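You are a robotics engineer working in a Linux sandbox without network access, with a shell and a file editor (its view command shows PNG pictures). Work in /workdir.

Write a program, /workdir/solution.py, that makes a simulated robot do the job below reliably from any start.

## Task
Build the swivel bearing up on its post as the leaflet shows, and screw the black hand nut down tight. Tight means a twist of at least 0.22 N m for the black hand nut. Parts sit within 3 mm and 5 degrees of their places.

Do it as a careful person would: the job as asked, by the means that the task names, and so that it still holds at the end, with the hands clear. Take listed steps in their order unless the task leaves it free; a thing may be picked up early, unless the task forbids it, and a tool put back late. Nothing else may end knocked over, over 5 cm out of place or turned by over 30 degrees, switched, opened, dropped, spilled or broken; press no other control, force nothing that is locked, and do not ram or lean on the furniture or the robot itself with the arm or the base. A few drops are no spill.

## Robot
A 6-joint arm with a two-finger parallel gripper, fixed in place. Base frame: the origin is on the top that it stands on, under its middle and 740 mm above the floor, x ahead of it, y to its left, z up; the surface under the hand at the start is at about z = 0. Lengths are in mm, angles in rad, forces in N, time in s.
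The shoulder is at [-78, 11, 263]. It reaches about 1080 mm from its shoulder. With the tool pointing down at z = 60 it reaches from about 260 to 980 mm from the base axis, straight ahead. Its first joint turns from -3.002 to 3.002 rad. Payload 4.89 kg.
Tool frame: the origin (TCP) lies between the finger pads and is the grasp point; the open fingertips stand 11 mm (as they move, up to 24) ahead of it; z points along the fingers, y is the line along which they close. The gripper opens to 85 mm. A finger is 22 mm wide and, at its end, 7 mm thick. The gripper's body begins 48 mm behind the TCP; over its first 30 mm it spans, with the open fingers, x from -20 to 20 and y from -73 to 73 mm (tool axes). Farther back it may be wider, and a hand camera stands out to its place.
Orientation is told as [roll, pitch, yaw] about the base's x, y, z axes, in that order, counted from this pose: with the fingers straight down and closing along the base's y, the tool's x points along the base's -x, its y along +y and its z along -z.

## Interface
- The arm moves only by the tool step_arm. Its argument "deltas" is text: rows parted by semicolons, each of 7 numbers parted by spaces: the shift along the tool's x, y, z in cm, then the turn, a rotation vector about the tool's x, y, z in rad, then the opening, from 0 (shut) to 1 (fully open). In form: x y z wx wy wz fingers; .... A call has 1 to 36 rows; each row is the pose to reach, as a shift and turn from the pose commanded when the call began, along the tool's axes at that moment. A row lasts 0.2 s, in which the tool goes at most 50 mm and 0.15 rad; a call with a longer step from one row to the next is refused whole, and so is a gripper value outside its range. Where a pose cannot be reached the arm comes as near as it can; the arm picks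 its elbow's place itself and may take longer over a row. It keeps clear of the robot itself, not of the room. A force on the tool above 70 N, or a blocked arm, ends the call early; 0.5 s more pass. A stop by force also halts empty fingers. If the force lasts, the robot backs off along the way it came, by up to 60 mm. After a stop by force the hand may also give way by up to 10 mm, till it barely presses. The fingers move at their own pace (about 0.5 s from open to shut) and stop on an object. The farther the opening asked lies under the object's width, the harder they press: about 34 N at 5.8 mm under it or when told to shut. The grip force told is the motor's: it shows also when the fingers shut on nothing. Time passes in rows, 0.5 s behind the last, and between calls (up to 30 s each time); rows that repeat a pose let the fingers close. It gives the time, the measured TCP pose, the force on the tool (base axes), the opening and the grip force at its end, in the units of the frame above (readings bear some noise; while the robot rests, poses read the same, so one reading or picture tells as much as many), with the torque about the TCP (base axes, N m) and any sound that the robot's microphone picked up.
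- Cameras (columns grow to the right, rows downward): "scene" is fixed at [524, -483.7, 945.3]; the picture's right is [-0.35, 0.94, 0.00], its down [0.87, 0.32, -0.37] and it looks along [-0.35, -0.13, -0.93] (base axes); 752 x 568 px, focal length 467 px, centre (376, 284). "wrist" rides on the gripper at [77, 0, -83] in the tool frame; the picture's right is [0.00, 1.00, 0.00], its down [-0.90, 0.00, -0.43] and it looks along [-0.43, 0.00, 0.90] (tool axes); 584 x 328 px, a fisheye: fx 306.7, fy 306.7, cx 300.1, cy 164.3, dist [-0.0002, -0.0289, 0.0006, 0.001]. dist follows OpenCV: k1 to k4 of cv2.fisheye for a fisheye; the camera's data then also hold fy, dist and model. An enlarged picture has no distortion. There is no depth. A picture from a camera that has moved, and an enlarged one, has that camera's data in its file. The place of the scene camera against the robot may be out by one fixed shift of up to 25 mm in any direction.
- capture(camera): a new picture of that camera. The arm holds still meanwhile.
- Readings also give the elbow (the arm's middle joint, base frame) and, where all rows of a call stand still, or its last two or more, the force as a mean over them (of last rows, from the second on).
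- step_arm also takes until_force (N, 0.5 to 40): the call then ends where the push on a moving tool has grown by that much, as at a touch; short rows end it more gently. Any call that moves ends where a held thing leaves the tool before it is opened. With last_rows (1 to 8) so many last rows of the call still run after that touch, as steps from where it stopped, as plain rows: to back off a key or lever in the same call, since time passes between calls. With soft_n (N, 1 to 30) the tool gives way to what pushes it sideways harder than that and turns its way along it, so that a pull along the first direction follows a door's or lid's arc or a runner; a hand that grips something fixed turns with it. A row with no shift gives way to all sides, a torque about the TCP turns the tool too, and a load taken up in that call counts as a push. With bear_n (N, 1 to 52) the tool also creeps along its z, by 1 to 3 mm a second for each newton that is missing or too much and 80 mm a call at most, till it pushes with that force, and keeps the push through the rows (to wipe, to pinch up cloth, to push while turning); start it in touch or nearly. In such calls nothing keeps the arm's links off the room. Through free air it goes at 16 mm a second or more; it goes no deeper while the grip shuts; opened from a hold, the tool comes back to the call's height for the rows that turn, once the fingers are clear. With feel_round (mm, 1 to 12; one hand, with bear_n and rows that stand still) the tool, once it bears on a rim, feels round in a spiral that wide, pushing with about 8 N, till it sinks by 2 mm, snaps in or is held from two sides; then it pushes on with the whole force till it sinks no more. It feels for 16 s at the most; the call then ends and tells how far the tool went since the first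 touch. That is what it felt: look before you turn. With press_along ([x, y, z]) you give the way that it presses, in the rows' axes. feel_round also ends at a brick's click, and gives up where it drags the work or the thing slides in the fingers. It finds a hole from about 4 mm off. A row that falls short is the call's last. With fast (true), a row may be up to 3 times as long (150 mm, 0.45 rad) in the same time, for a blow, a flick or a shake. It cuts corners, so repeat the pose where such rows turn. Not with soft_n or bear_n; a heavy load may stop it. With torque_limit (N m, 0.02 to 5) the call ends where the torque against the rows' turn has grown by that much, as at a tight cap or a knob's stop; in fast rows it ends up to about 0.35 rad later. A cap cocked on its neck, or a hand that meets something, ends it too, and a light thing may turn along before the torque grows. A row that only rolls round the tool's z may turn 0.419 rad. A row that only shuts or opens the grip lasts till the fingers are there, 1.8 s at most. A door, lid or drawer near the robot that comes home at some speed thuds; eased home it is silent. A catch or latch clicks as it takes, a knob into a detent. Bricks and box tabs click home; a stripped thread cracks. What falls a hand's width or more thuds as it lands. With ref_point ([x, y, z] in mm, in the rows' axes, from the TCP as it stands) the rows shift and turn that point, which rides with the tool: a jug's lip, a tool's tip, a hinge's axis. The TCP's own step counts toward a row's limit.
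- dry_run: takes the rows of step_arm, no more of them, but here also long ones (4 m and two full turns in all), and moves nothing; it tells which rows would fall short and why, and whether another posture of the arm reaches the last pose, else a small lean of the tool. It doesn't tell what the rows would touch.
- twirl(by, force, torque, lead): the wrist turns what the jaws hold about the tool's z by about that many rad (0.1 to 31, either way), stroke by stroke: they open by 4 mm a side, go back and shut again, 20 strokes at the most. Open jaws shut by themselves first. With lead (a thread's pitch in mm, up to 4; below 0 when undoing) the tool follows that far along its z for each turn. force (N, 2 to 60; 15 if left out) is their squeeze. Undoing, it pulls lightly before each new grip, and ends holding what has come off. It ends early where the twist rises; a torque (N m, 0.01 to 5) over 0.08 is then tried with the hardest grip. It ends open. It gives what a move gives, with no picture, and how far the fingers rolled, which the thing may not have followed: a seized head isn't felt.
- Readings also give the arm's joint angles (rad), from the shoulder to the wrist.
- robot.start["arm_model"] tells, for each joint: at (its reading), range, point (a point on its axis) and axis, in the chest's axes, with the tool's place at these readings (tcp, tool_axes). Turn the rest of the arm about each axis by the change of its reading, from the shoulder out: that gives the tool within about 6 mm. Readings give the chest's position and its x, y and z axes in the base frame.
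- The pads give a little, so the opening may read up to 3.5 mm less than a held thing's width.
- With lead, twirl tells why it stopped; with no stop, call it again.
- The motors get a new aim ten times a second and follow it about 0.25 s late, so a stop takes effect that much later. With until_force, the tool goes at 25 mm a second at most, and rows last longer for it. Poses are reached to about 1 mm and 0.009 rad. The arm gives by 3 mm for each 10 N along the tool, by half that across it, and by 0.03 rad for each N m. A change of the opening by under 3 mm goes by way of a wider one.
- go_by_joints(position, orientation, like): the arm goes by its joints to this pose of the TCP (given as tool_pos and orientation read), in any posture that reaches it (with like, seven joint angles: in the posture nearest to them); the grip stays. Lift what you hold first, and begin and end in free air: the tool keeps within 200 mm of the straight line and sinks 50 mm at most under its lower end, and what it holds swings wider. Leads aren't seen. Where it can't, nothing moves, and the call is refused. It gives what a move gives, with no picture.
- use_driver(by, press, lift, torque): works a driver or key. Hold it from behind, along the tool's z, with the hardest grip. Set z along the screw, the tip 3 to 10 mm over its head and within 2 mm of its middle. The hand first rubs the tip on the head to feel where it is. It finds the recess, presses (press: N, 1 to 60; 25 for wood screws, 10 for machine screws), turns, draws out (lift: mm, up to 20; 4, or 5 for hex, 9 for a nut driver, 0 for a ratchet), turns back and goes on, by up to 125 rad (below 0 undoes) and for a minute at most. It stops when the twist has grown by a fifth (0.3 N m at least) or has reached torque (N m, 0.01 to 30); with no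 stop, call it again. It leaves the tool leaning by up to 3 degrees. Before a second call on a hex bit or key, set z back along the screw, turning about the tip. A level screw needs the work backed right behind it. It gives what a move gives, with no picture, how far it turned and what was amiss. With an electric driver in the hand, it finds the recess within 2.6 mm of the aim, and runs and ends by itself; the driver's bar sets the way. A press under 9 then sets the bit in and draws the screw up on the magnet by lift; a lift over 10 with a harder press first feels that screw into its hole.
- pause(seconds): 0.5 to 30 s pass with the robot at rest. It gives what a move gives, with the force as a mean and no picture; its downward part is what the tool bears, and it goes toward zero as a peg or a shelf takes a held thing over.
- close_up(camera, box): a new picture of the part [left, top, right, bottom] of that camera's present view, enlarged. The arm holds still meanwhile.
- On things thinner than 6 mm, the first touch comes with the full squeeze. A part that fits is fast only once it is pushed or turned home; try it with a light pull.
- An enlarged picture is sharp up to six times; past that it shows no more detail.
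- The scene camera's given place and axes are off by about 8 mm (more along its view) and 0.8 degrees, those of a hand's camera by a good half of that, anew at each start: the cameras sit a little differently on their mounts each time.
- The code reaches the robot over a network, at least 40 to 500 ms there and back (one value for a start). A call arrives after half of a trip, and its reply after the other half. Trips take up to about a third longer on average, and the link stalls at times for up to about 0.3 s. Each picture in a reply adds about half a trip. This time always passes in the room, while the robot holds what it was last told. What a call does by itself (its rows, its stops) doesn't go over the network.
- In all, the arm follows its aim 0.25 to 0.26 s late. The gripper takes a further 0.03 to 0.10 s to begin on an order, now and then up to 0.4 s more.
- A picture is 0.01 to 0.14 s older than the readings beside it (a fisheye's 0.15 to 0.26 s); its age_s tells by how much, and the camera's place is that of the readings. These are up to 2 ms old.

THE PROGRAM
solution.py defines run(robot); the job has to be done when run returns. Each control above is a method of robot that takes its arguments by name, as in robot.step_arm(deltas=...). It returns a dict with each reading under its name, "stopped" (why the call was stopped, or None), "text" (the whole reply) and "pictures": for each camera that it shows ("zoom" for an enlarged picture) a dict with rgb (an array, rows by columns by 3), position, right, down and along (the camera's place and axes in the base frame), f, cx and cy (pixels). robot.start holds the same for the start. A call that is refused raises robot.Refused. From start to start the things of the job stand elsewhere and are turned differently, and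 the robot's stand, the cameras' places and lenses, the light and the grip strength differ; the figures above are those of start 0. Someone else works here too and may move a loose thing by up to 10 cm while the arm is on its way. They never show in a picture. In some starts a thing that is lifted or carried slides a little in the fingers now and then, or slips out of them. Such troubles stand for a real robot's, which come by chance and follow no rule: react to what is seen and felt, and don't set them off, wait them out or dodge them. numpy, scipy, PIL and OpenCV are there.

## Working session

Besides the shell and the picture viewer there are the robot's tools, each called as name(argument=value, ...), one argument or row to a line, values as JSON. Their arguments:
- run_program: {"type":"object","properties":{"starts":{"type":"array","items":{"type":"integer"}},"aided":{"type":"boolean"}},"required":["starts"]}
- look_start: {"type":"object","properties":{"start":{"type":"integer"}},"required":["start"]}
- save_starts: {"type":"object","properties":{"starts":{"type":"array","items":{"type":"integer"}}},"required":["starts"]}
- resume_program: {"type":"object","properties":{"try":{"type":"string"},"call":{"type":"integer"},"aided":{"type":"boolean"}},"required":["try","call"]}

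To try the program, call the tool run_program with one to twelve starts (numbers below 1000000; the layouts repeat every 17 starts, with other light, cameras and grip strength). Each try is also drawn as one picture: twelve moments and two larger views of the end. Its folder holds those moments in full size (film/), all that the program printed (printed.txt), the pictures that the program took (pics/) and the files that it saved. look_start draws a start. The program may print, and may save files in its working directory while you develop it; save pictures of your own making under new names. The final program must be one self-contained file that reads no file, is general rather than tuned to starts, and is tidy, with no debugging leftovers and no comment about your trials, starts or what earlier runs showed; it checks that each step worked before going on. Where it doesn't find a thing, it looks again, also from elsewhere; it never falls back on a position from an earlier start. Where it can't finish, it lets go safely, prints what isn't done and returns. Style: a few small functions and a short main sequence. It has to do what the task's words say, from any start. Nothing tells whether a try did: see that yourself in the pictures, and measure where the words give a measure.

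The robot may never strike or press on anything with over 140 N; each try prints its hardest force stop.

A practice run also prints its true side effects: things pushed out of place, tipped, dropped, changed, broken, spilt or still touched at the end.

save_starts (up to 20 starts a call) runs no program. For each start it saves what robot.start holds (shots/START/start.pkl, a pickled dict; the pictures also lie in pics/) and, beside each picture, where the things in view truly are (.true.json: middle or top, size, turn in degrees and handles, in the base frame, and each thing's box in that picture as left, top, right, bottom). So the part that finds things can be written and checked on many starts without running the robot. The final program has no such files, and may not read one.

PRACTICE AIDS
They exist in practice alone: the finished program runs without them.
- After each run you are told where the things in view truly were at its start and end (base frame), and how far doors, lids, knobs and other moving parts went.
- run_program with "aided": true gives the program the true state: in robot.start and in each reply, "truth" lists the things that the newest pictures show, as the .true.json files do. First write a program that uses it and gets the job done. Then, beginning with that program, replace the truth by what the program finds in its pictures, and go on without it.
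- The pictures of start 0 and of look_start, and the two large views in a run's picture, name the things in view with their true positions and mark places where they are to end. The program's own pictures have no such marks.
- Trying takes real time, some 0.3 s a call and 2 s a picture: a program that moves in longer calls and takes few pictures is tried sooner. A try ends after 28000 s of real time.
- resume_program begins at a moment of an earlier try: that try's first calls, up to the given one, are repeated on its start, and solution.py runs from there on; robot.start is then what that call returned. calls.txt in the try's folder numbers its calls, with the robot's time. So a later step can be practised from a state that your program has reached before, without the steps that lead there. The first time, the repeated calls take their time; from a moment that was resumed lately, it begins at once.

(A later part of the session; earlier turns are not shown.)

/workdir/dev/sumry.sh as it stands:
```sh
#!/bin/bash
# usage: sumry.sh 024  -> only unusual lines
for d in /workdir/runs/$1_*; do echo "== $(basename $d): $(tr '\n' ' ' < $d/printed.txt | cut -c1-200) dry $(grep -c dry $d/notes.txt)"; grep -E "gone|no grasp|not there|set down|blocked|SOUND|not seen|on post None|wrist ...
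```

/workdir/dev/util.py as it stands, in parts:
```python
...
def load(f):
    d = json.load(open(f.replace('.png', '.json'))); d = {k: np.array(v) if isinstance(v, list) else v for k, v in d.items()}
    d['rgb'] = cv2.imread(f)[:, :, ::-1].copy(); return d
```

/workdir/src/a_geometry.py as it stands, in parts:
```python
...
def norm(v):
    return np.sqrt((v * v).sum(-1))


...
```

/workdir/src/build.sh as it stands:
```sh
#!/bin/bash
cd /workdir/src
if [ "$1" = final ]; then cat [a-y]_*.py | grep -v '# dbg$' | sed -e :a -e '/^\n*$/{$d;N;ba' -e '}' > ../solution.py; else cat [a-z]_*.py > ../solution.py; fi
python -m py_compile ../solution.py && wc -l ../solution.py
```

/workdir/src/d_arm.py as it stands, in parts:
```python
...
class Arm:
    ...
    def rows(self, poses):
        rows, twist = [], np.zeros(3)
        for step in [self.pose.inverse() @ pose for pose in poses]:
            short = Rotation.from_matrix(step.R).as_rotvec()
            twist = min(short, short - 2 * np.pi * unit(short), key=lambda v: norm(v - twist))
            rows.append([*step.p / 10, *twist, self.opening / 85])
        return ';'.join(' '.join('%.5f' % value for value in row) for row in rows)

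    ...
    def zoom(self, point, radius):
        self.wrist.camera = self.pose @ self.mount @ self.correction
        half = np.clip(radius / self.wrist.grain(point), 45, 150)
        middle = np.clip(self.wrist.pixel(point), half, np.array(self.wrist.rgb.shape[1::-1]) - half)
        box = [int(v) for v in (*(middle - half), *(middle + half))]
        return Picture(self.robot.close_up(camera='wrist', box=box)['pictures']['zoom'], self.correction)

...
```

run_program(
  starts=[2022,2023,8,0],
  aided=true,
)

```text
start 2022: the program ran to its end; ended at 641 s after 243 calls; force stops 0; side effects: none; picture: runs/056_start2022/film.png
truly, at the start (base frame, mm): steel bearing race middle [704.0, -268.0, 15.0], turned -137.0 degrees; brass ball cage middle [432.0, -93.0, 5.0], turned -97.0 degrees; steel bearing race middle [515.0, -370.0, 15.0], turned 83.0 degrees; white lower bush middle [423.0, -407.0, 21.0], turned -1.0 degrees; brown swivel hub middle [820.0, -468.0, 22.0], turned -177.0 degrees; blue upper bush middle [321.0, -361.0, 23.0], turned -111.0 degrees; wide top washer middle [690.0, -345.0, 22.0], turned 0.0 degrees; black hand nut middle [273.0, -295.0, 19.0], turned 106.0 degrees; swivel leaflet middle [458.0, -565.0, 133.0], turned 175.0 degrees; swivel post middle [470.0, -260.0, 79.0], turned -180.0 degrees; swivel job board middle [470.0, -295.0, 13.0], turned -180.0 degrees
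truly, at the end (base frame, mm): steel bearing race middle [470.0, -260.0, 62.0], turned -153.0 degrees; brass ball cage middle [470.0, -260.0, 53.0], turned -99.0 degrees; steel bearing race middle [470.0, -260.0, 45.0], turned 88.0 degrees; white lower bush middle [470.0, -260.0, 76.0], turned 12.0 degrees; brown swivel hub middle [470.0, -260.0, 98.0], turned -129.0 degrees; blue upper bush middle [470.0, -260.0, 122.0], turned -93.0 degrees; wide top washer middle [470.0, -260.0, 135.0], turned -13.0 degrees; black hand nut middle [470.0, -260.0, 145.0], turned 152.0 degrees; swivel post middle [470.0, -260.0, 79.0], turned 180.0 degrees; swivel job board middle [470.0, -295.0, 13.0], turned 180.0 degrees; swivel leaflet middle [458.0, -565.0, 133.0], turned 175.0 degrees
The nut bore a steady twist of 0.44 N m.
The bearing is built and the nut is tight.
cpu 133 calls 243 pics 46 t 640.5

start 2023: the program ran to its end; ended at 715 s after 277 calls; force stops 0; side effects: none; picture: runs/056_start2023/film.png
truly, at the start (base frame, mm): steel bearing race middle [95.0, -598.0, 15.0], turned 144.0 degrees; brass ball cage middle [285.0, -576.0, 16.0], turned 73.0 degrees; steel bearing race middle [389.0, -608.0, 11.0], turned 161.0 degrees; white lower bush middle [-136.0, -436.0, 21.0], turned 5.0 degrees; brown swivel hub middle [186.0, -857.0, 22.0], turned 135.0 degrees; blue upper bush middle [-70.0, -480.0, 23.0], turned -63.0 degrees; wide top washer middle [244.0, -732.0, 22.0], turned -45.0 degrees; black hand nut middle [35.0, -562.0, 19.0], turned 118.0 degrees; swivel leaflet middle [-128.0, -673.0, 133.0], turned 130.0 degrees; swivel post middle [149.0, -516.0, 79.0], turned 135.0 degrees
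truly, at the end (base frame, mm): steel bearing race middle [149.0, -517.0, 45.0], turned 153.0 degrees; brass ball cage middle [149.0, -517.0, 53.0], turned 54.0 degrees; steel bearing race middle [148.0, -516.0, 62.0], turned 140.0 degrees; white lower bush middle [149.0, -516.0, 76.0], turned 37.0 degrees; brown swivel hub middle [149.0, -516.0, 98.0], turned -99.0 degrees; blue upper bush middle [149.0, -517.0, 122.0], turned -35.0 degrees; wide top washer middle [148.0, -516.0, 135.0], turned -60.0 degrees; black hand nut middle [149.0, -516.0, 145.0], turned 143.0 degrees; swivel post middle [149.0, -516.0, 79.0], turned 135.0 degrees; swivel job board middle [124.0, -541.0, 13.0], turned 135.0 degrees; swivel leaflet middle [-128.0, -673.0, 133.0], turned 130.0 degrees
The brass ball cage slipped from the fingers.
The steel race was not gripped; looking again.
The steel race slipped from the fingers.
The nut bore a steady twist of 0.47 N m.
The bearing is built and the nut is tight.
cpu 161 calls 277 pics 52 t 715.0

start 8: the program ran to its end; ended at 803 s after 266 calls; force stops 0; side effects: none; picture: runs/056_start8/film.png
truly, at the start (base frame, mm): steel bearing race middle [551.0, 23.0, 4.0], turned 120.0 degrees; brass ball cage middle [326.0, -103.0, 16.0], turned -22.0 degrees; steel bearing race middle [755.0, -194.0, 15.0], turned -112.0 degrees; white lower bush middle [489.0, -62.0, 18.0], turned 103.0 degrees; brown swivel hub middle [523.0, -271.0, 39.0], turned -69.0 degrees; blue upper bush middle [402.0, -310.0, 23.0], turned 143.0 degrees; wide top washer middle [690.0, -245.0, 22.0], turned 0.0 degrees; black hand nut middle [278.0, -259.0, 19.0], turned -61.0 degrees; swivel post middle [470.0, -160.0, 79.0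], turned 180.0 degrees; swivel job board middle [470.0, -195.0, 13.0], turned 180.0 degrees; swivel leaflet middle [406.0, -483.0, 133.0], turned -180.0 degrees
truly, at the end (base frame, mm): steel bearing race middle [470.0, -160.0, 45.0], turned 95.0 degrees; brass ball cage middle [470.0, -160.0, 53.0], turned -10.0 degrees; steel bearing race middle [470.0, -160.0, 62.0], turned -117.0 degrees; white lower bush middle [470.0, -160.0, 76.0], turned 61.0 degrees; brown swivel hub middle [470.0, -160.0, 98.0], turned -63.0 degrees; blue upper bush middle [470.0, -160.0, 122.0], turned 157.0 degrees; wide top washer middle [470.0, -160.0, 135.0], turned -11.0 degrees; black hand nut middle [470.0, -160.0, 145.0], turned -22.0 degrees; swivel post middle [470.0, -160.0, 79.0], turned 180.0 degrees; swivel job board middle [470.0, -195.0, 13.0], turned 180.0 degrees; swivel leaflet middle [406.0, -483.0, 133.0], turned -180.0 degrees
The steel race slipped from the fingers.
The nut bore a steady twist of 0.43 N m.
The bearing is built and the nut is tight.
cpu 182 calls 266 pics 53 t 802.2

start 0: the program ran to its end; ended at 670 s after 231 calls; force stops 0; side effects: none; picture: runs/056_start0/film.png
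truly, at the start (base frame, mm): steel bearing race middle [95.0, -598.0, 15.0], turned 144.0 degrees; brass ball cage middle [285.0, -576.0, 16.0], turned 73.0 degrees; steel bearing race middle [389.0, -608.0, 11.0], turned 161.0 degrees; brown swivel hub middle [186.0, -857.0, 22.0], turned 135.0 degrees; blue upper bush middle [-70.0, -480.0, 23.0], turned -63.0 degrees; wide top washer middle [244.0, -732.0, 22.0], turned -45.0 degrees; black hand nut middle [35.0, -562.0, 19.0], turned 118.0 degrees; swivel leaflet middle [-128.0, -673.0, 133.0], turned 130.0 degrees; swivel post middle [149.0, -516.0, 79.0], turned 135.0 degrees
truly, at the end (base frame, mm): steel bearing race middle [149.0, -516.0, 45.0], turned 151.0 degrees; brass ball cage middle [148.0, -516.0, 53.0], turned 69.0 degrees; steel bearing race middle [148.0, -516.0, 62.0], turned 129.0 degrees; white lower bush middle [149.0, -516.0, 76.0], turned 37.0 degrees; brown swivel hub middle [148.0, -515.0, 98.0], turned -92.0 degrees; blue upper bush middle [149.0, -516.0, 122.0], turned -36.0 degrees; wide top washer middle [148.0, -516.0, 135.0], turned -55.0 degrees; black hand nut middle [149.0, -516.0, 145.0], turned 129.0 degrees; swivel post middle [149.0, -516.0, 79.0], turned 135.0 degrees; swivel job board middle [124.0, -541.0, 13.0], turned 135.0 degrees; swivel leaflet middle [-128.0, -673.0, 133.0], turned 130.0 degrees
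The nut bore a steady twist of 0.45 N m.
The bearing is built and the nut is tight.
cpu 124 calls 231 pics 43 t 669.1
```

```bash
cd /workdir/runs; for s in 2022 2023 8 0; do echo == $s; grep -A70 "nut felt" 056_start$s/notes.txt | grep -v " stop " | cut -c1-150; done; ../dev/sumry.sh 056
```

```text
== 2022
45   nut felt [-0.3 0.2 8.6] [-0.90 -0.80 0.20]
45    rolled 16.93 6 None [0.00 0.00 0.00]
45    rolled 13.96 7 the twist at the wrist rose to the torque asked for [0.00 0.00 0.00]
45   twirl [-0.3 -1.5 -1.4] [0.10 -0.60 0.10]
45   twist 0.29 38.90 [-2.1 -0.9 1.3] 0.42
45   twist 0.36 38.90 [-1.2 0.3 -0.3] 0.44
45   twist 0.44 38.90 [-0.6 -1.3 0.5] 0.46
46   on post 0.73 [0.03 0.00 -0.05] 0.33
== 2023
51   nut felt [-0.5 -0.5 8.1] [-0.60 0.60 -0.20]
51    rolled 16.93 6 None [0.00 0.00 0.05]
51    rolled 13.96 7 the twist at the wrist rose to the torque asked for [0.02 -0.01 -0.01]
51   twirl [-1.2 -2.1 -0.0] [0.10 -0.10 0.60]
51   twist 0.09 38.30 [-1.2 2.2 0.7] 0.29
51   twist 0.47 38.70 [0.6 1.2 -0.4] 0.31
52   on post 0.80 [-0.11 0.06 -0.60] 0.50
== 8
52   nut felt [1.1 -0.0 8.0] [0.30 0.30 0.90]
52    rolled 18.15 7 None [-0.04 0.00 0.03]
52    rolled 12.64 7 the twist at the wrist rose to the torque asked for [0.02 0.00 0.01]
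52   twirl [-0.4 1.8 0.6] [-0.90 0.30 -0.60]
52   twist 0.43 38.90 [3.2 2.5 -0.6] -0.02
53   on post 0.74 [0.18 0.30 -0.09] 0.49
== 0
42   nut felt [-0.4 -0.8 8.4] [-0.4 -0.6 1.1]
42    rolled 18.15 7 None [-0.02 -0.01 0.00]
42    rolled 13.05 7 the twist at the wrist rose to the torque asked for [0.00 -0.02 -0.01]
42   twirl [1.1 -1.0 -0.6] [-0.40 0.00 -0.50]
42   twist 0.32 38.90 [0.0 1.8 3.8] -1.03
42   twist 0.45 38.90 [-1.2 0.6 3.0] -1.02
43   on post 0.73 [-0.09 0.00 -0.58] 0.46
== 056_start0: The nut bore a steady twist of 0.45 N m. The bearing is built and the nut is tight. cpu 124 calls 231 pics 43 t 669.1  dry 0
34   blocked [0.5 -3.1 20.1]
34   stop stopped in row 5: it sank and bears again, or is held from two sides;  [162.4 -516.8 144.4] [0.30 0.80 0.90] 42.00
42   stop stopped in row 5: it sank and bears again, or is held from two sides;  [148.5 -516.5 171.8] [-0.4 -0.6 1.1] 40.20
== 056_start2022: The nut bore a steady twist of 0.44 N m. The bearing is built and the nut is tight. cpu 133 calls 243 pics 46 t 640.5  dry 0
14   blocked [-0.6 -1.3 43.3]
14   stop stopped in row 5: it sank and bears again, or is held from two sides;  [469.8 -261.9 145.3] [-0.2 -0.4 1.2] 48.40
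45   stop stopped in row 5: it sank and bears again, or is held from two sides;  [471.1 -259.1 172.0] [-0.90 -0.80 0.20] 40.40
== 056_start2023: The brass ball cage slipped from the fingers. The steel race was not gripped; looking again. The steel race slipped from the fingers. The nut bore a steady twist of 0.47 N m. The bearing is built and  dry 0
14   blocked [0.2 -1.5 49.6]
14   stop stopped in row 5: it sank and bears again, or is held from two sides;  [149.9 -515.9 98.5] [0.10 0.80 -0.30] 49.10
17   stop stopped in row 7: the held thing left the tool; the commanded pose is  [285.8 -577.2 105.7] [-0.60 -0.40 -1.00] 38.80
24   gone None
26   SOUND heard: thud
26   stop stopped in row 14: the held thing left the tool; the commanded pose is [194.8 -545.5 224.7] [0.00 0.20 0.20] 40.80
30   blocked [-0.1 -0.8 42.9]
30   stop stopped in row 5: it sank and bears again, or is held from two sides;  [148.4 -515.8 145.0] [1.3 -1.9 0.2] 50.00
51   stop stopped in row 5: it sank and bears again, or is held from two sides;  [150.6 -516.4 171.3] [-0.60 0.60 -0.20] 38.70
== 056_start8: The steel race slipped from the fingers. The nut bore a steady twist of 0.43 N m. The bearing is built and the nut is tight. cpu 182 calls 266 pics 53 t 802.2  dry 0
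13   SOUND heard: thud
13   stop stopped in row 8: the held thing left the tool; the commanded pose is  [682.5 -201.6 234.8] [-0.1 0.4 1.1] 41.20
52   stop stopped in row 5: it sank and bears again, or is held from two sides;  [471.5 -161.6 172.4] [0.30 0.30 0.90] 39.30
```

```bash
cd /workdir/src && ./build.sh final && cd .. && grep -n -E "say\(|tell\(|dbg|pickle|open\(|truth" solution.py; cp solution.py dev/v4.py; python -m pyflakes solution.py 2>/dev/null
```

```text
1287 ../solution.py
```

run_program(
  starts=[2024,2025,2026,2027,2028,2029,2030,2031,2032,2033,2034,2040],
)

```text
start 2024: the program ran to its end; ended at 654 s after 235 calls; force stops 0; side effects: none; picture: runs/057_start2024/film.png
truly, at the start (base frame, mm): steel bearing race middle [779.0, -195.0, 12.0], turned 68.0 degrees; brass ball cage middle [362.0, -385.0, 16.0], turned -4.0 degrees; steel bearing race middle [443.0, -380.0, 15.0], turned -119.0 degrees; white lower bush middle [334.0, -316.0, 21.0], turned -115.0 degrees; brown swivel hub middle [584.0, -205.0, 39.0], turned 19.0 degrees; blue upper bush middle [620.0, -349.0, 23.0], turned -142.0 degrees; wide top washer middle [690.0, -345.0, 22.0], turned 0.0 degrees; black hand nut middle [256.0, -406.0, 19.0], turned -120.0 degrees; swivel post middle [470.0, -260.0, 79.0], turned -180.0 degrees; swivel job board middle [470.0, -295.0, 13.0], turned -180.0 degrees
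truly, at the end (base frame, mm): steel bearing race middle [470.0, -260.0, 45.0], turned 37.0 degrees; brass ball cage middle [470.0, -260.0, 53.0], turned 21.0 degrees; steel bearing race middle [470.0, -260.0, 62.0], turned -111.0 degrees; brown swivel hub middle [470.0, -259.0, 98.0], turned -1.0 degrees; blue upper bush middle [470.0, -259.0, 122.0], turned -151.0 degrees; wide top washer middle [470.0, -259.0, 135.0], turned -10.0 degrees; black hand nut middle [470.0, -260.0, 145.0], turned -89.0 degrees; swivel post middle [470.0, -260.0, 79.0], turned -180.0 degrees; swivel job board middle [470.0, -295.0, 13.0], turned 180.0 degrees; swivel leaflet middle [552.0, -550.0, 133.0], turned -180.0 degrees
The nut bore a steady twist of 0.37 N m.
The bearing is built and the nut is tight.

start 2025: the program ran to its end; ended at 714 s after 290 calls; force stops 0; side effects: none; picture: runs/057_start2025/film.png
truly, at the start (base frame, mm): steel bearing race middle [429.0, -237.0, 15.0], turned 57.0 degrees; brass ball cage middle [230.0, -246.0, 16.0], turned -82.0 degrees; steel bearing race middle [739.0, -273.0, 14.0], turned 12.0 degrees; white lower bush middle [312.0, -216.0, 21.0], turned 19.0 degrees; brown swivel hub middle [652.0, 12.0, 28.0], turned 72.0 degrees; blue upper bush middle [545.0, -200.0, 23.0], turned -177.0 degrees; wide top washer middle [690.0, -195.0, 22.0], turned 0.0 degrees; black hand nut middle [364.0, -6.0, 14.0], turned -140.0 degrees; swivel post middle [470.0, -110.0, 79.0], turned -180.0 degrees; swivel job board middle [470.0, -145.0, 13.0], turned -180.0 degrees; swivel leaflet middle [438.0, -423.0, 133.0], turned 179.0 degrees
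truly, at the end (base frame, mm): steel bearing race middle [470.0, -110.0, 45.0], turned 77.0 degrees; brass ball cage middle [470.0, -110.0, 53.0], turned -32.0 degrees; steel bearing race middle [470.0, -110.0, 62.0], turned 29.0 degrees; white lower bush middle [470.0, -110.0, 76.0], turned 59.0 degrees; brown swivel hub middle [471.0, -110.0, 98.0], turned 46.0 degrees; blue upper bush middle [470.0, -110.0, 122.0], turned -164.0 degrees; wide top washer middle [470.0, -109.0, 135.0], turned 57.0 degrees; black hand nut middle [470.0, -110.0, 145.0], turned -165.0 degrees; swivel post middle [470.0, -110.0, 79.0], turned 180.0 degrees; swivel job board middle [470.0, -145.0, 13.0], turned 180.0 degrees; swivel leaflet middle [438.0, -423.0, 133.0], turned 179.0 degrees
The brown hub slipped from the fingers.
The washer slipped from the fingers.
The nut bore a steady twist of 0.42 N m.
The bearing is built and the nut is tight.

start 2026: the program ran to its end; ended at 684 s after 241 calls; force stops 0; side effects: none; picture: runs/057_start2026/film.png
truly, at the start (base frame, mm): steel bearing race middle [580.0, -146.0, 15.0], turned -9.0 degrees; brass ball cage middle [278.0, -219.0, 16.0], turned -78.0 degrees; steel bearing race middle [583.0, 46.0, 4.0], turned -24.0 degrees; white lower bush middle [186.0, -334.0, 21.0], turned 46.0 degrees; brown swivel hub middle [628.0, -265.0, 39.0], turned 140.0 degrees; blue upper bush middle [341.0, -104.0, 12.0], turned -45.0 degrees; wide top washer middle [690.0, -295.0, 22.0], turned 0.0 degrees; black hand nut middle [444.0, -364.0, 19.0], turned -125.0 degrees
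truly, at the end (base frame, mm): steel bearing race middle [470.0, -210.0, 45.0], turned -16.0 degrees; brass ball cage middle [470.0, -210.0, 53.0], turned -49.0 degrees; steel bearing race middle [470.0, -210.0, 62.0], turned -51.0 degrees; white lower bush middle [470.0, -210.0, 76.0], turned 95.0 degrees; brown swivel hub middle [471.0, -210.0, 98.0], turned 128.0 degrees; blue upper bush middle [470.0, -210.0, 122.0], turned -39.0 degrees; wide top washer middle [470.0, -210.0, 135.0], turned -9.0 degrees; black hand nut middle [470.0, -210.0, 145.0], turned -114.0 degrees; swivel post middle [470.0, -210.0, 79.0], turned 180.0 degrees; swivel job board middle [470.0, -245.0, 13.0], turned 180.0 degrees; swivel leaflet middle [434.0, -514.0, 133.0], turned -179.0 degrees
The nut bore a steady twist of 0.43 N m.
The bearing is built and the nut is tight.

start 2027: the program ran to its end; ended at 672 s after 261 calls; force stops 0; side effects: none; picture: runs/057_start2027/film.png
truly, at the start (base frame, mm): steel bearing race middle [681.0, -57.0, 11.0], turned -167.0 degrees; brass ball cage middle [209.0, -291.0, 16.0], turned -87.0 degrees; steel bearing race middle [773.0, -132.0, 14.0], turned 138.0 degrees; white lower bush middle [390.0, -53.0, 16.0], turned 136.0 degrees; brown swivel hub middle [820.0, -290.0, 21.0], turned 90.0 degrees; blue upper bush middle [529.0, -285.0, 23.0], turned 99.0 degrees; wide top washer middle [690.0, -245.0, 22.0], turned 0.0 degrees; black hand nut middle [275.0, -202.0, 19.0], turned -10.0 degrees; swivel post middle [470.0, -160.0, 79.0], turned 180.0 degrees; swivel job board middle [470.0, -195.0, 13.0], turned 180.0 degrees
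truly, at the end (base frame, mm): steel bearing race middle [470.0, -161.0, 62.0], turned 176.0 degrees; brass ball cage middle [470.0, -160.0, 53.0], turned -38.0 degrees; steel bearing race middle [470.0, -160.0, 45.0], turned 128.0 degrees; brown swivel hub middle [470.0, -160.0, 98.0], turned -31.0 degrees; blue upper bush middle [470.0, -160.0, 122.0], turned 94.0 degrees; wide top washer middle [470.0, -161.0, 135.0], turned -10.0 degrees; black hand nut middle [470.0, -160.0, 145.0], turned 45.0 degrees; swivel post middle [470.0, -160.0, 79.0], turned 180.0 degrees; swivel job board middle [470.0, -195.0, 13.0], turned 180.0 degrees; swivel leaflet middle [516.0, -472.0, 133.0], turned -178.0 degrees
The steel race slipped from the fingers.
The black hand nut was not gripped; looking again.
The nut bore a steady twist of 0.45 N m.
The bearing is built and the nut is tight.

start 2028: the program ran to its end; ended at 877 s after 329 calls; force stops 0; side effects: none; picture: runs/057_start2028/film.png
truly, at the start (base frame, mm): steel bearing race middle [665.0, -172.0, 15.0], turned -75.0 degrees; brass ball cage middle [205.0, -162.0, 16.0], turned 86.0 degrees; steel bearing race middle [494.0, -233.0, 15.0], turned -31.0 degrees; white lower bush middle [185.0, -89.0, 10.0], turned -169.0 degrees; brown swivel hub middle [376.0, -93.0, 33.0], turned -152.0 degrees; blue upper bush middle [93.0, -332.0, 23.0], turned -118.0 degrees; wide top washer middle [590.0, -295.0, 22.0], turned 0.0 degrees; black hand nut middle [384.0, -375.0, 17.0], turned -112.0 degrees; swivel leaflet middle [445.0, -524.0, 133.0], turned -179.0 degrees; swivel job board middle [370.0, -245.0, 13.0], turned -180.0 degrees; swivel post middle [370.0, -210.0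, 79.0], turned -180.0 degrees
truly, at the end (base frame, mm): steel bearing race middle [370.0, -209.0, 62.0], turned -100.0 degrees; brass ball cage middle [370.0, -209.0, 53.0], turned 106.0 degrees; steel bearing race middle [370.0, -209.0, 45.0], turned -38.0 degrees; brown swivel hub middle [370.0, -209.0, 98.0], turned 175.0 degrees; blue upper bush middle [370.0, -209.0, 122.0], turned -62.0 degrees; wide top washer middle [370.0, -209.0, 135.0], turned -15.0 degrees; black hand nut middle [370.0, -209.0, 145.0], turned -126.0 degrees; swivel post middle [370.0, -209.0, 79.0], turned -180.0 degrees; swivel job board middle [370.0, -245.0, 13.0], turned -180.0 degrees; swivel leaflet middle [445.0, -524.0, 133.0], turned -179.0 degrees
The washer slipped from the fingers.
The black hand nut slipped from the fingers.
Setting the black hand nut down for a better grip.
Setting the black hand nut down for a better grip.
The nut bore a steady twist of 0.41 N m.
The bearing is built and the nut is tight.

start 2029: the program ran to its end; ended at 635 s after 242 calls; force stops 0; side effects: none; picture: runs/057_start2029/film.png
truly, at the start (base frame, mm): steel bearing race middle [416.0, -396.0, 15.0], turned -66.0 degrees; brass ball cage middle [184.0, -220.0, 16.0], turned -129.0 degrees; steel bearing race middle [599.0, -162.0, 12.0], turned 153.0 degrees; white lower bush middle [191.0, -146.0, 10.0], turned 173.0 degrees; brown swivel hub middle [731.0, -229.0, 21.0], turned -90.0 degrees; blue upper bush middle [294.0, -370.0, 23.0], turned -89.0 degrees; wide top washer middle [590.0, -345.0, 22.0], turned 0.0 degrees; black hand nut middle [185.0, -357.0, 19.0], turned 87.0 degrees; swivel post middle [370.0, -260.0, 79.0], turned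 180.0 degrees
truly, at the end (base frame, mm): steel bearing race middle [371.0, -260.0, 45.0], turned -60.0 degrees; brass ball cage middle [370.0, -260.0, 53.0], turned -76.0 degrees; steel bearing race middle [370.0, -260.0, 62.0], turned 104.0 degrees; white lower bush middle [370.0, -259.0, 76.0], turned -174.0 degrees; brown swivel hub middle [370.0, -259.0, 98.0], turned -89.0 degrees; blue upper bush middle [370.0, -260.0, 122.0], turned -78.0 degrees; wide top washer middle [370.0, -259.0, 135.0], turned -15.0 degrees; black hand nut middle [370.0, -260.0, 145.0], turned 129.0 degrees; swivel post middle [370.0, -260.0, 79.0], turned 180.0 degrees; swivel job board middle [370.0, -295.0, 13.0], turned 180.0 degrees; swivel leaflet middle [347.0, -561.0, 133.0], turned 179.0 degrees
The brass ball cage was not gripped; looking again.
The nut bore a steady twist of 0.51 N m.
The bearing is built and the nut is tight.

start 2030: the program ran to its end; ended at 706 s after 251 calls; force stops 0; side effects: none; picture: runs/057_start2030/film.png
truly, at the start (base frame, mm): steel bearing race middle [415.0, 16.0, 4.0], turned 46.0 degrees; brass ball cage middle [245.0, -18.0, 15.0], turned 173.0 degrees; steel bearing race middle [481.0, -244.0, 15.0], turned -160.0 degrees; white lower bush middle [264.0, -204.0, 21.0], turned -119.0 degrees; brown swivel hub middle [647.0, -110.0, 39.0], turned 155.0 degrees; blue upper bush middle [157.0, -239.0, 23.0], turned -145.0 degrees; wide top washer middle [640.0, -195.0, 22.0], turned 0.0 degrees; black hand nut middle [375.0, -209.0, 19.0], turned -165.0 degrees; swivel post middle [420.0, -110.0, 79.0], turned -180.0 degrees; swivel job board middle [420.0, -145.0, 13.0], turned -180.0 degrees
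truly, at the end (base frame, mm): steel bearing race middle [420.0, -110.0, 45.0], turned 23.0 degrees; brass ball cage middle [420.0, -110.0, 53.0], turned 118.0 degrees; steel bearing race middle [420.0, -110.0, 62.0], turned -142.0 degrees; white lower bush middle [420.0, -110.0, 76.0], turned -82.0 degrees; brown swivel hub middle [420.0, -111.0, 98.0], turned 144.0 degrees; blue upper bush middle [420.0, -110.0, 122.0], turned -87.0 degrees; wide top washer middle [420.0, -110.0, 135.0], turned -13.0 degrees; black hand nut middle [420.0, -110.0, 145.0], turned -164.0 degrees; swivel post middle [420.0, -110.0, 79.0], turned 180.0 degrees; swivel job board middle [420.0, -145.0, 13.0], turned 180.0 degrees; swivel leaflet middle [489.0, -399.0, 133.0], turned -178.0 degrees
The steel race slipped from the fingers.
The nut bore a steady twist of 0.58 N m.
The bearing is built and the nut is tight.

start 2031: the program ran to its end; ended at 741 s after 274 calls; force stops 0; side effects: none; picture: runs/057_start2031/film.png
truly, at the start (base frame, mm): steel bearing race middle [551.0, 23.0, 4.0], turned 120.0 degrees; brass ball cage middle [326.0, -103.0, 16.0], turned -22.0 degrees; steel bearing race middle [755.0, -194.0, 15.0], turned -112.0 degrees; white lower bush middle [489.0, -62.0, 18.0], turned 103.0 degrees; brown swivel hub middle [523.0, -271.0, 39.0], turned -69.0 degrees; blue upper bush middle [402.0, -310.0, 23.0], turned 143.0 degrees; wide top washer middle [690.0, -245.0, 22.0], turned 0.0 degrees; black hand nut middle [278.0, -259.0, 19.0], turned -61.0 degrees; swivel post middle [470.0, -160.0, 79.0], turned 180.0 degrees
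truly, at the end (base frame, mm): steel bearing race middle [470.0, -160.0, 62.0], turned 88.0 degrees; brass ball cage middle [470.0, -160.0, 53.0], turned -2.0 degrees; steel bearing race middle [471.0, -160.0, 45.0], turned -118.0 degrees; white lower bush middle [470.0, -160.0, 76.0], turned 74.0 degrees; brown swivel hub middle [470.0, -160.0, 98.0], turned -50.0 degrees; blue upper bush middle [470.0, -160.0, 122.0], turned 171.0 degrees; wide top washer middle [470.0, -160.0, 135.0], turned -14.0 degrees; black hand nut middle [470.0, -160.0, 145.0], turned -22.0 degrees; swivel post middle [470.0, -160.0, 79.0], turned -180.0 degrees; swivel job board middle [470.0, -195.0, 13.0], turned 180.0 degrees; swivel leaflet middle [406.0, -483.0, 133.0], turned -180.0 degrees
The brass ball cage slipped from the fingers.
The brown hub slipped from the fingers.
The nut bore a steady twist of 0.43 N m.
The bearing is built and the nut is tight.

start 2032: the program ran to its end; ended at 602 s after 229 calls; force stops 0; side effects: none; picture: runs/057_start2032/film.png
truly, at the start (base frame, mm): steel bearing race middle [697.0, -103.0, 15.0], turned 129.0 degrees; brass ball cage middle [386.0, -220.0, 16.0], turned 91.0 degrees; steel bearing race middle [582.0, -13.0, 13.0], turned -87.0 degrees; white lower bush middle [426.0, -12.0, 18.0], turned 103.0 degrees; brown swivel hub middle [713.0, -183.0, 39.0], turned -53.0 degrees; blue upper bush middle [251.0, -143.0, 23.0], turned -68.0 degrees; wide top washer middle [640.0, -195.0, 22.0], turned 0.0 degrees; black hand nut middle [483.0, -212.0, 19.0], turned 3.0 degrees; swivel post middle [420.0, -110.0, 79.0], turned 180.0 degrees
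truly, at the end (base frame, mm): steel bearing race middle [420.0, -111.0, 45.0], turned 105.0 degrees; brass ball cage middle [420.0, -111.0, 53.0], turned 103.0 degrees; steel bearing race middle [420.0, -110.0, 62.0], turned -126.0 degrees; white lower bush middle [420.0, -111.0, 76.0], turned 63.0 degrees; brown swivel hub middle [420.0, -110.0, 98.0], turned -64.0 degrees; blue upper bush middle [420.0, -110.0, 122.0], turned -41.0 degrees; wide top washer middle [420.0, -111.0, 135.0], turned -7.0 degrees; black hand nut middle [420.0, -110.0, 145.0], turned 18.0 degrees; swivel post middle [420.0, -110.0, 79.0], turned 180.0 degrees; swivel job board middle [420.0, -145.0, 13.0], turned 180.0 degrees; swivel leaflet middle [348.0, -406.0, 133.0], turned -179.0 degrees
The nut bore a steady twist of 0.40 N m.
The bearing is built and the nut is tight.

start 2033: the program ran to its end; ended at 625 s after 230 calls; force stops 0; side effects: none; picture: runs/057_start2033/film.png
truly, at the start (base frame, mm): steel bearing race middle [688.0, -61.0, 4.0], turned -170.0 degrees; brass ball cage middle [271.0, -11.0, 5.0], turned 24.0 degrees; steel bearing race middle [717.0, -356.0, 15.0], turned 139.0 degrees; white lower bush middle [390.0, -311.0, 21.0], turned -70.0 degrees; brown swivel hub middle [572.0, -266.0, 39.0], turned -89.0 degrees; blue upper bush middle [220.0, -369.0, 23.0], turned 173.0 degrees; wide top washer middle [640.0, -295.0, 22.0], turned 0.0 degrees; black hand nut middle [299.0, -275.0, 19.0], turned 158.0 degrees; swivel post middle [420.0, -210.0, 79.0], turned -180.0 degrees
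truly, at the end (base frame, mm): steel bearing race middle [420.0, -210.0, 62.0], turned 161.0 degrees; brass ball cage middle [420.0, -210.0, 53.0], turned 8.0 degrees; steel bearing race middle [420.0, -210.0, 45.0], turned 128.0 degrees; white lower bush middle [420.0, -210.0, 76.0], turned -61.0 degrees; brown swivel hub middle [419.0, -211.0, 98.0], turned -99.0 degrees; blue upper bush middle [420.0, -210.0, 122.0], turned -157.0 degrees; wide top washer middle [419.0, -210.0, 135.0], turned -11.0 degrees; black hand nut middle [420.0, -210.0, 145.0], turned 178.0 degrees; swivel post middle [420.0, -210.0, 79.0], turned 180.0 degrees; swivel job board middle [420.0, -245.0, 13.0], turned 180.0 degrees; swivel leaflet middle [355.0, -528.0, 133.0], turned 179.0 degrees
The nut bore a steady twist of 0.47 N m.
The bearing is built and the nut is tight.

start 2034: the program ran to its end; ended at 738 s after 306 calls; force stops 0; side effects: none; picture: runs/057_start2034/film.png
truly, at the start (base frame, mm): steel bearing race middle [543.0, -255.0, 15.0], turned 86.0 degrees; brass ball cage middle [134.0, -268.0, 16.0], turned 53.0 degrees; steel bearing race middle [547.0, -174.0, 15.0], turned 113.0 degrees; white lower bush middle [411.0, -235.0, 21.0], turned 154.0 degrees; brown swivel hub middle [626.0, 8.0, 28.0], turned 30.0 degrees; blue upper bush middle [341.0, 13.0, 12.0], turned -26.0 degrees; wide top washer middle [640.0, -195.0, 22.0], turned 0.0 degrees; black hand nut middle [304.0, -275.0, 17.0], turned -87.0 degrees; swivel post middle [420.0, -110.0, 79.0], turned 180.0 degrees; swivel job board middle [420.0, -145.0, 13.0], turned 180.0 degrees
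truly, at the end (base frame, mm): steel bearing race middle [420.0, -110.0, 45.0], turned 92.0 degrees; brass ball cage middle [420.0, -110.0, 53.0], turned 111.0 degrees; steel bearing race middle [420.0, -110.0, 62.0], turned 120.0 degrees; white lower bush middle [420.0, -110.0, 76.0], turned 159.0 degrees; brown swivel hub middle [420.0, -111.0, 98.0], turned 9.0 degrees; blue upper bush middle [420.0, -110.0, 122.0], turned -38.0 degrees; wide top washer middle [420.0, -110.0, 135.0], turned -10.0 degrees; black hand nut middle [420.0, -110.0, 145.0], turned -25.0 degrees; swivel post middle [420.0, -110.0, 79.0], turned 180.0 degrees; swivel job board middle [420.0, -145.0, 13.0], turned 180.0 degrees; swivel leaflet middle [460.0, -414.0, 133.0], turned 179.0 degrees
The black hand nut slipped from the fingers.
Setting the black hand nut down for a better grip.
The nut bore a steady twist of 0.55 N m.
The bearing is built and the nut is tight.

start 2040: the program ran to its end; ended at 630 s after 229 calls; force stops 0; side effects: none; picture: runs/057_start2040/film.png
truly, at the start (base frame, mm): steel bearing race middle [95.0, -598.0, 15.0], turned 144.0 degrees; brass ball cage middle [285.0, -576.0, 16.0], turned 73.0 degrees; steel bearing race middle [389.0, -608.0, 11.0], turned 161.0 degrees; white lower bush middle [-136.0, -436.0, 21.0], turned 5.0 degrees; brown swivel hub middle [186.0, -857.0, 22.0], turned 135.0 degrees; blue upper bush middle [-70.0, -480.0, 23.0], turned -63.0 degrees; wide top washer middle [244.0, -732.0, 22.0], turned -45.0 degrees; black hand nut middle [35.0, -562.0, 19.0], turned 118.0 degrees; swivel leaflet middle [-128.0, -673.0, 133.0], turned 130.0 degrees
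truly, at the end (base frame, mm): steel bearing race middle [149.0, -516.0, 45.0], turned 146.0 degrees; brass ball cage middle [149.0, -516.0, 53.0], turned 60.0 degrees; steel bearing race middle [149.0, -516.0, 62.0], turned 140.0 degrees; brown swivel hub middle [148.0, -516.0, 98.0], turned -93.0 degrees; blue upper bush middle [149.0, -516.0, 122.0], turned -33.0 degrees; wide top washer middle [148.0, -516.0, 135.0], turned -54.0 degrees; black hand nut middle [149.0, -516.0, 145.0], turned 122.0 degrees; swivel post middle [149.0, -516.0, 79.0], turned 135.0 degrees; swivel job board middle [124.0, -541.0, 13.0], turned 135.0 degrees; swivel leaflet middle [-128.0, -673.0, 133.0], turned 130.0 degrees
The nut bore a steady twist of 0.59 N m.
The bearing is built and the nut is tight.
```

```bash
cd /workdir; ls runs/057_start2024 runs/057_start2024/film; ls runs/057_start2024/pics | tail -4; cat > dev/endsheet.py <<'E'
import sys, glob, cv2, numpy as np
run=sys.argv[1]; tiles=[]
for d in sorted(glob.glob(f'/workdir/runs/{run}_*')):
    f=sorted(glob.glob(d+'/pics/*zoom*.png')+glob.glob(d+'/pics/*zoom*.jpg'))[-1]
    im=cv2.resize(cv2.imread(f),(440,440),interpolation=cv2.INTER_AREA)
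    cv2.putText(im,d.split('start')[-1],(8,28),0,0.9,(0,255,255),2); tiles.append(im)
while len(tiles)%4: tiles.append(0*tiles[0])
cv2.imwrite(f'/workdir/dev/end_{run}.png',np.vstack([np.hstack(tiles[i:i+4]) for i in range(0,len(tiles),4)]))
E
python dev/endsheet.py 057
```

```text
runs/057_start2024:
calls.txt
film
film.png
pics
printed.txt
solution.py

runs/057_start2024/film:
00_0s.png
01_25s.png
02_51s.png
03_88s.png
04_121s.png
05_158s.png
06_198s.png
07_250s.png
08_314s.png
09_391s.png
10_486s.png
11_654s.png
261_zoom.json
261_zoom.png
278_zoom.json
278_zoom.png
```

View /workdir/dev/end_057.png

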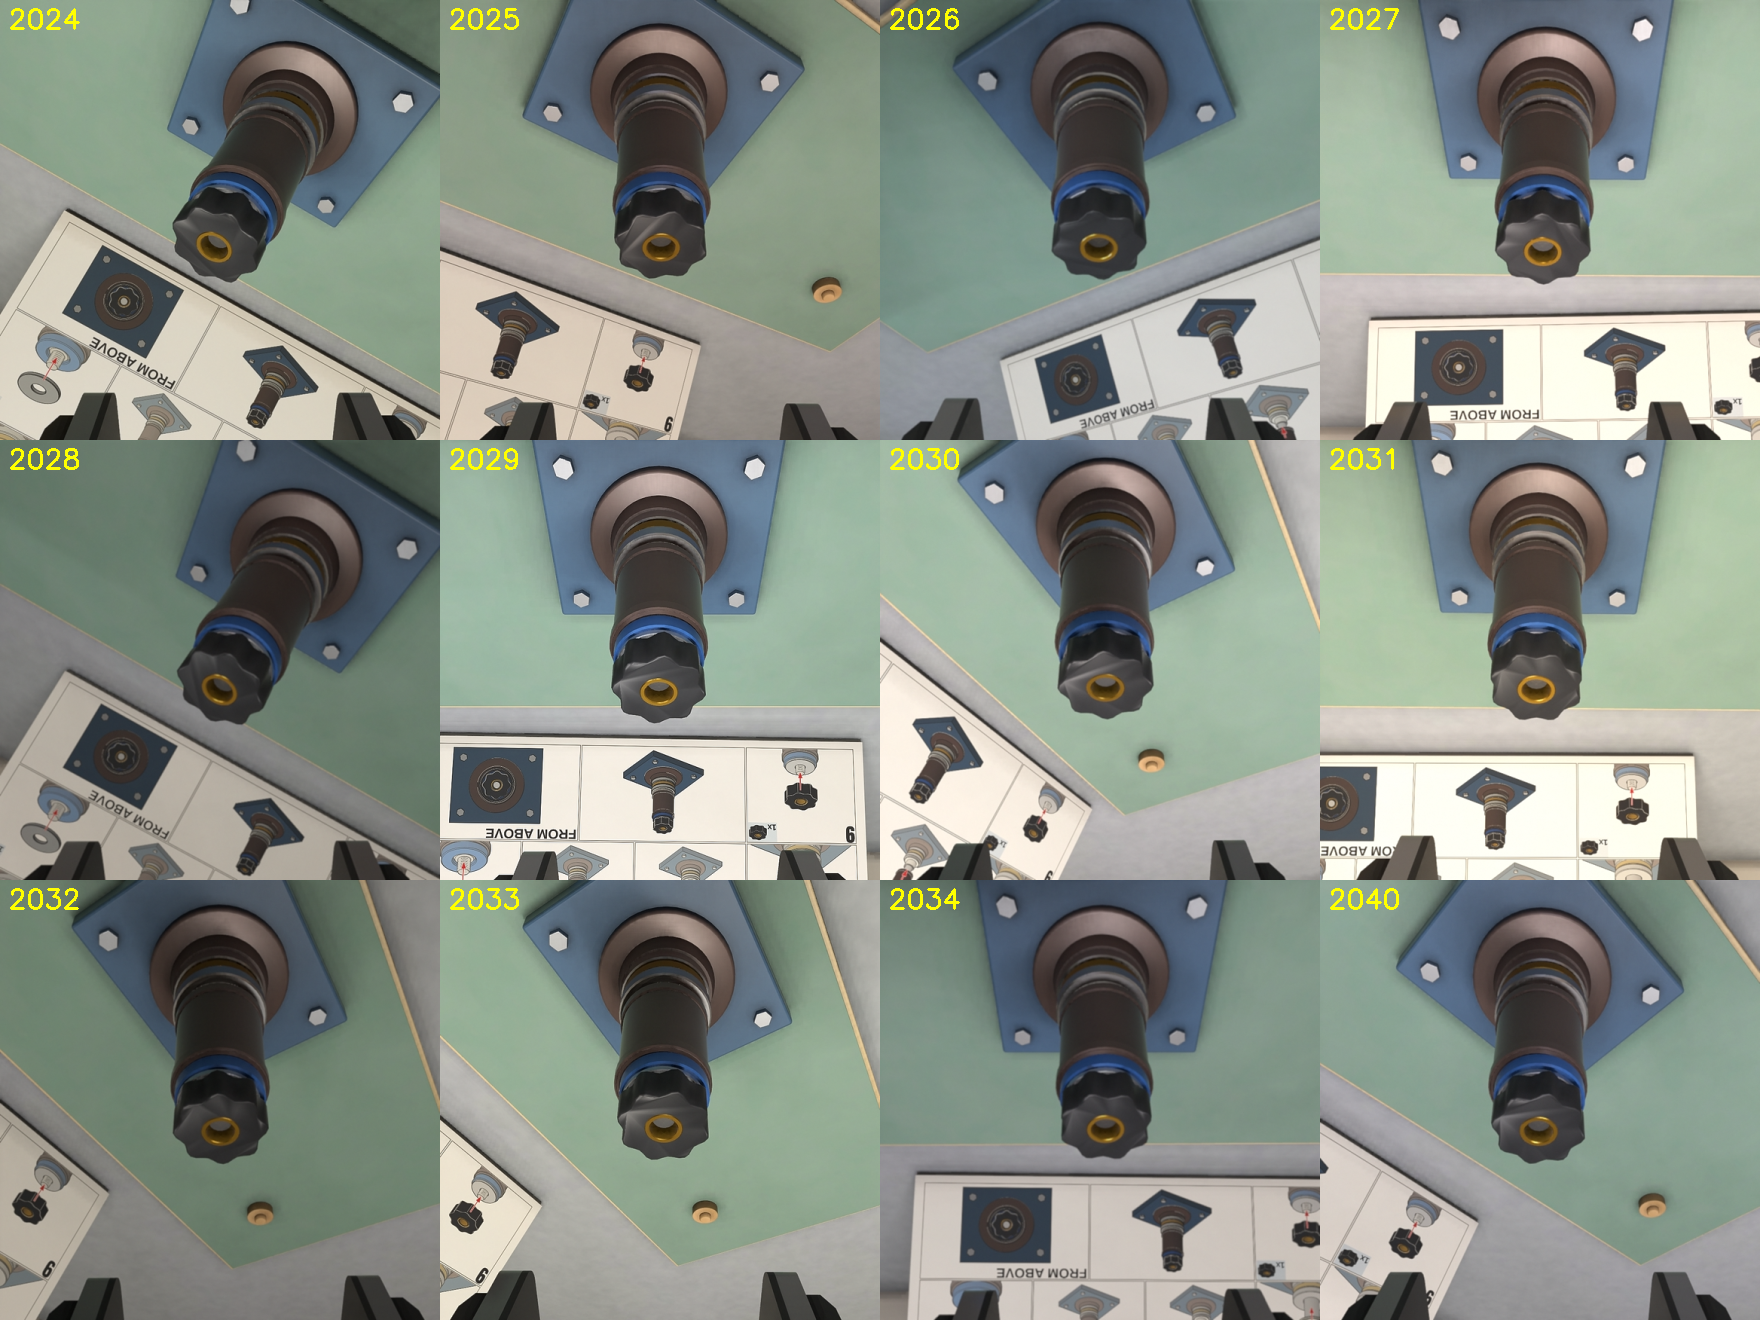

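```bash
cd /workdir && cat runs/057_start2024/pics/278_zoom.json | head -c 600; cat > dev/steps.py <<'E'
import sys, glob, cv2, json, numpy as np
run=sys.argv[1]; rows=[]
for s in sys.argv[2:]:
    d=f'/workdir/runs/{run}_start{s}'
    fs=sorted(glob.glob(d+'/pics/*zoom.json'))
    J=[json.load(open(f)) for f in fs]
    key=[k for k in J[-1] if 'pos' in k][0]; al=[k for k in J[-1] if 'along' in k][0]
    post=np.array(J[-1][key])+240*np.array(J[-1][al])
    t=[]
    for f,j in list(zip(fs,J))[8:]:
        q=np.array(j[key])+240*np.array(j[al])
        if np.linalg.norm((q-post)[:2])<25 and q[2]>80:
            im=cv2.imread(f[:-4]+'png'); h=im.shape[0]
            t.append(cv2.resize(im[:int(h*.75),int(h*.125):int(h*.875)],(230,230),interpolation=cv2.INTER_AREA))
    t=(t+[0*t[0]]*8)[:8]; cv2.putText(t[0],s,(5,22),0,0.7,(0,255,255),2); rows.append(np.hstack(t))
cv2.imwrite('/workdir/dev/steps.png',np.vstack(rows))
E
python dev/steps.py 057 2024 2027 2028 2040
```

```text
{"position": [471.3, -94.1, 319.2], "right": [0.8695, 0.3597, -0.3385], "down": [0.488, -0.5189, 0.7019], "along": [0.0768, -0.7755, -0.6267], "f": 714.7, "cx": 287.5, "cy": 423.3, "age_s": 0.19}
```

View /workdir/dev/steps.png

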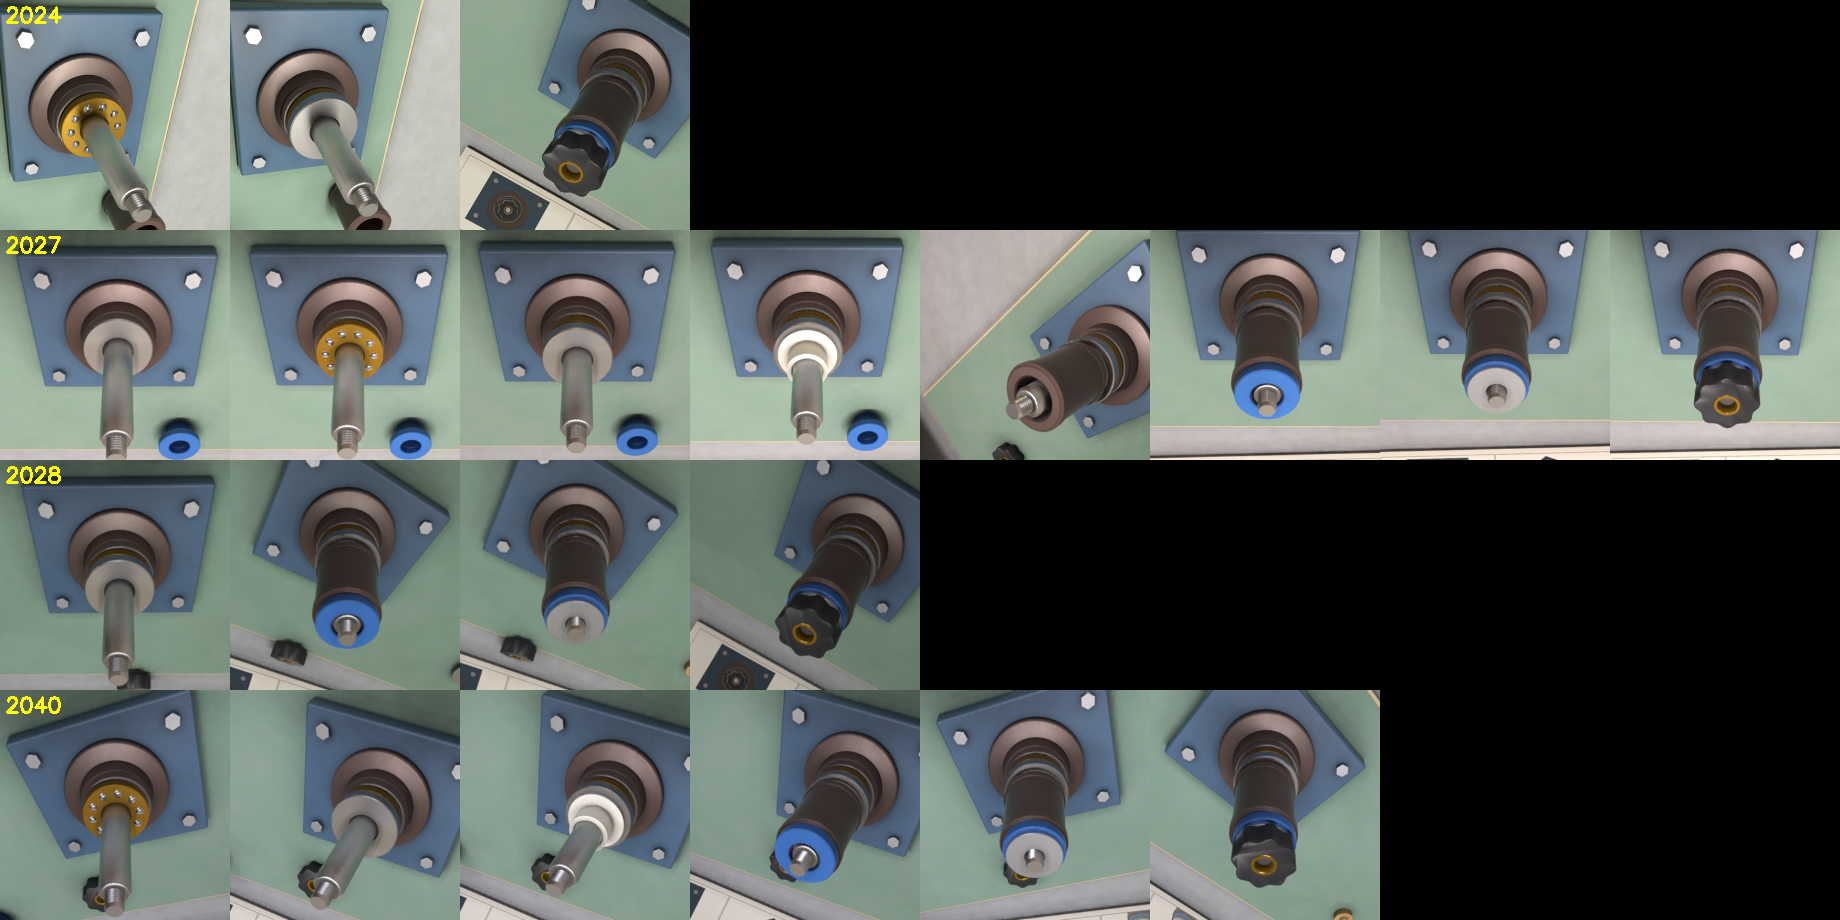

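```bash
cd /workdir && cat > dev/steps.py <<'E'
import sys, glob, cv2, json, numpy as np
run=sys.argv[1]; rows=[]
def hit(j,f):
    h,w=cv2.imread(f[:-4]+'png').shape[:2]
    r=np.array(j['along'])+(w/2-j['cx'])/j['f']*np.array(j['right'])+(h/2-j['cy'])/j['f']*np.array(j['down'])
    return np.array(j['position'])+240*r/np.linalg.norm(r)
for s in sys.argv[2:]:
    fs=sorted(glob.glob(f'/workdir/runs/{run}_start{s}/pics/*zoom.json'))
    J=[json.load(open(f)) for f in fs]
    post=hit(J[-1],fs[-1]); t=[]
    for f,j in list(zip(fs,J))[8:]:
        q=hit(j,f)
        if np.linalg.norm((q-post)[:2])<25 and q[2]>80:
            im=cv2.imread(f[:-4]+'png'); h=im.shape[0]
            t.append(cv2.resize(im[:int(h*.75),int(h*.125):int(h*.875)],(200,200),interpolation=cv2.INTER_AREA))
    t=(t+[0*t[0]]*9)[:9]; cv2.putText(t[0],s,(5,22),0,0.7,(0,255,255),2); rows.append(np.hstack(t))
cv2.imwrite('/workdir/dev/steps.png',np.vstack(rows))
E
python dev/steps.py 057 2024 2028
```

```text
(no output)
```

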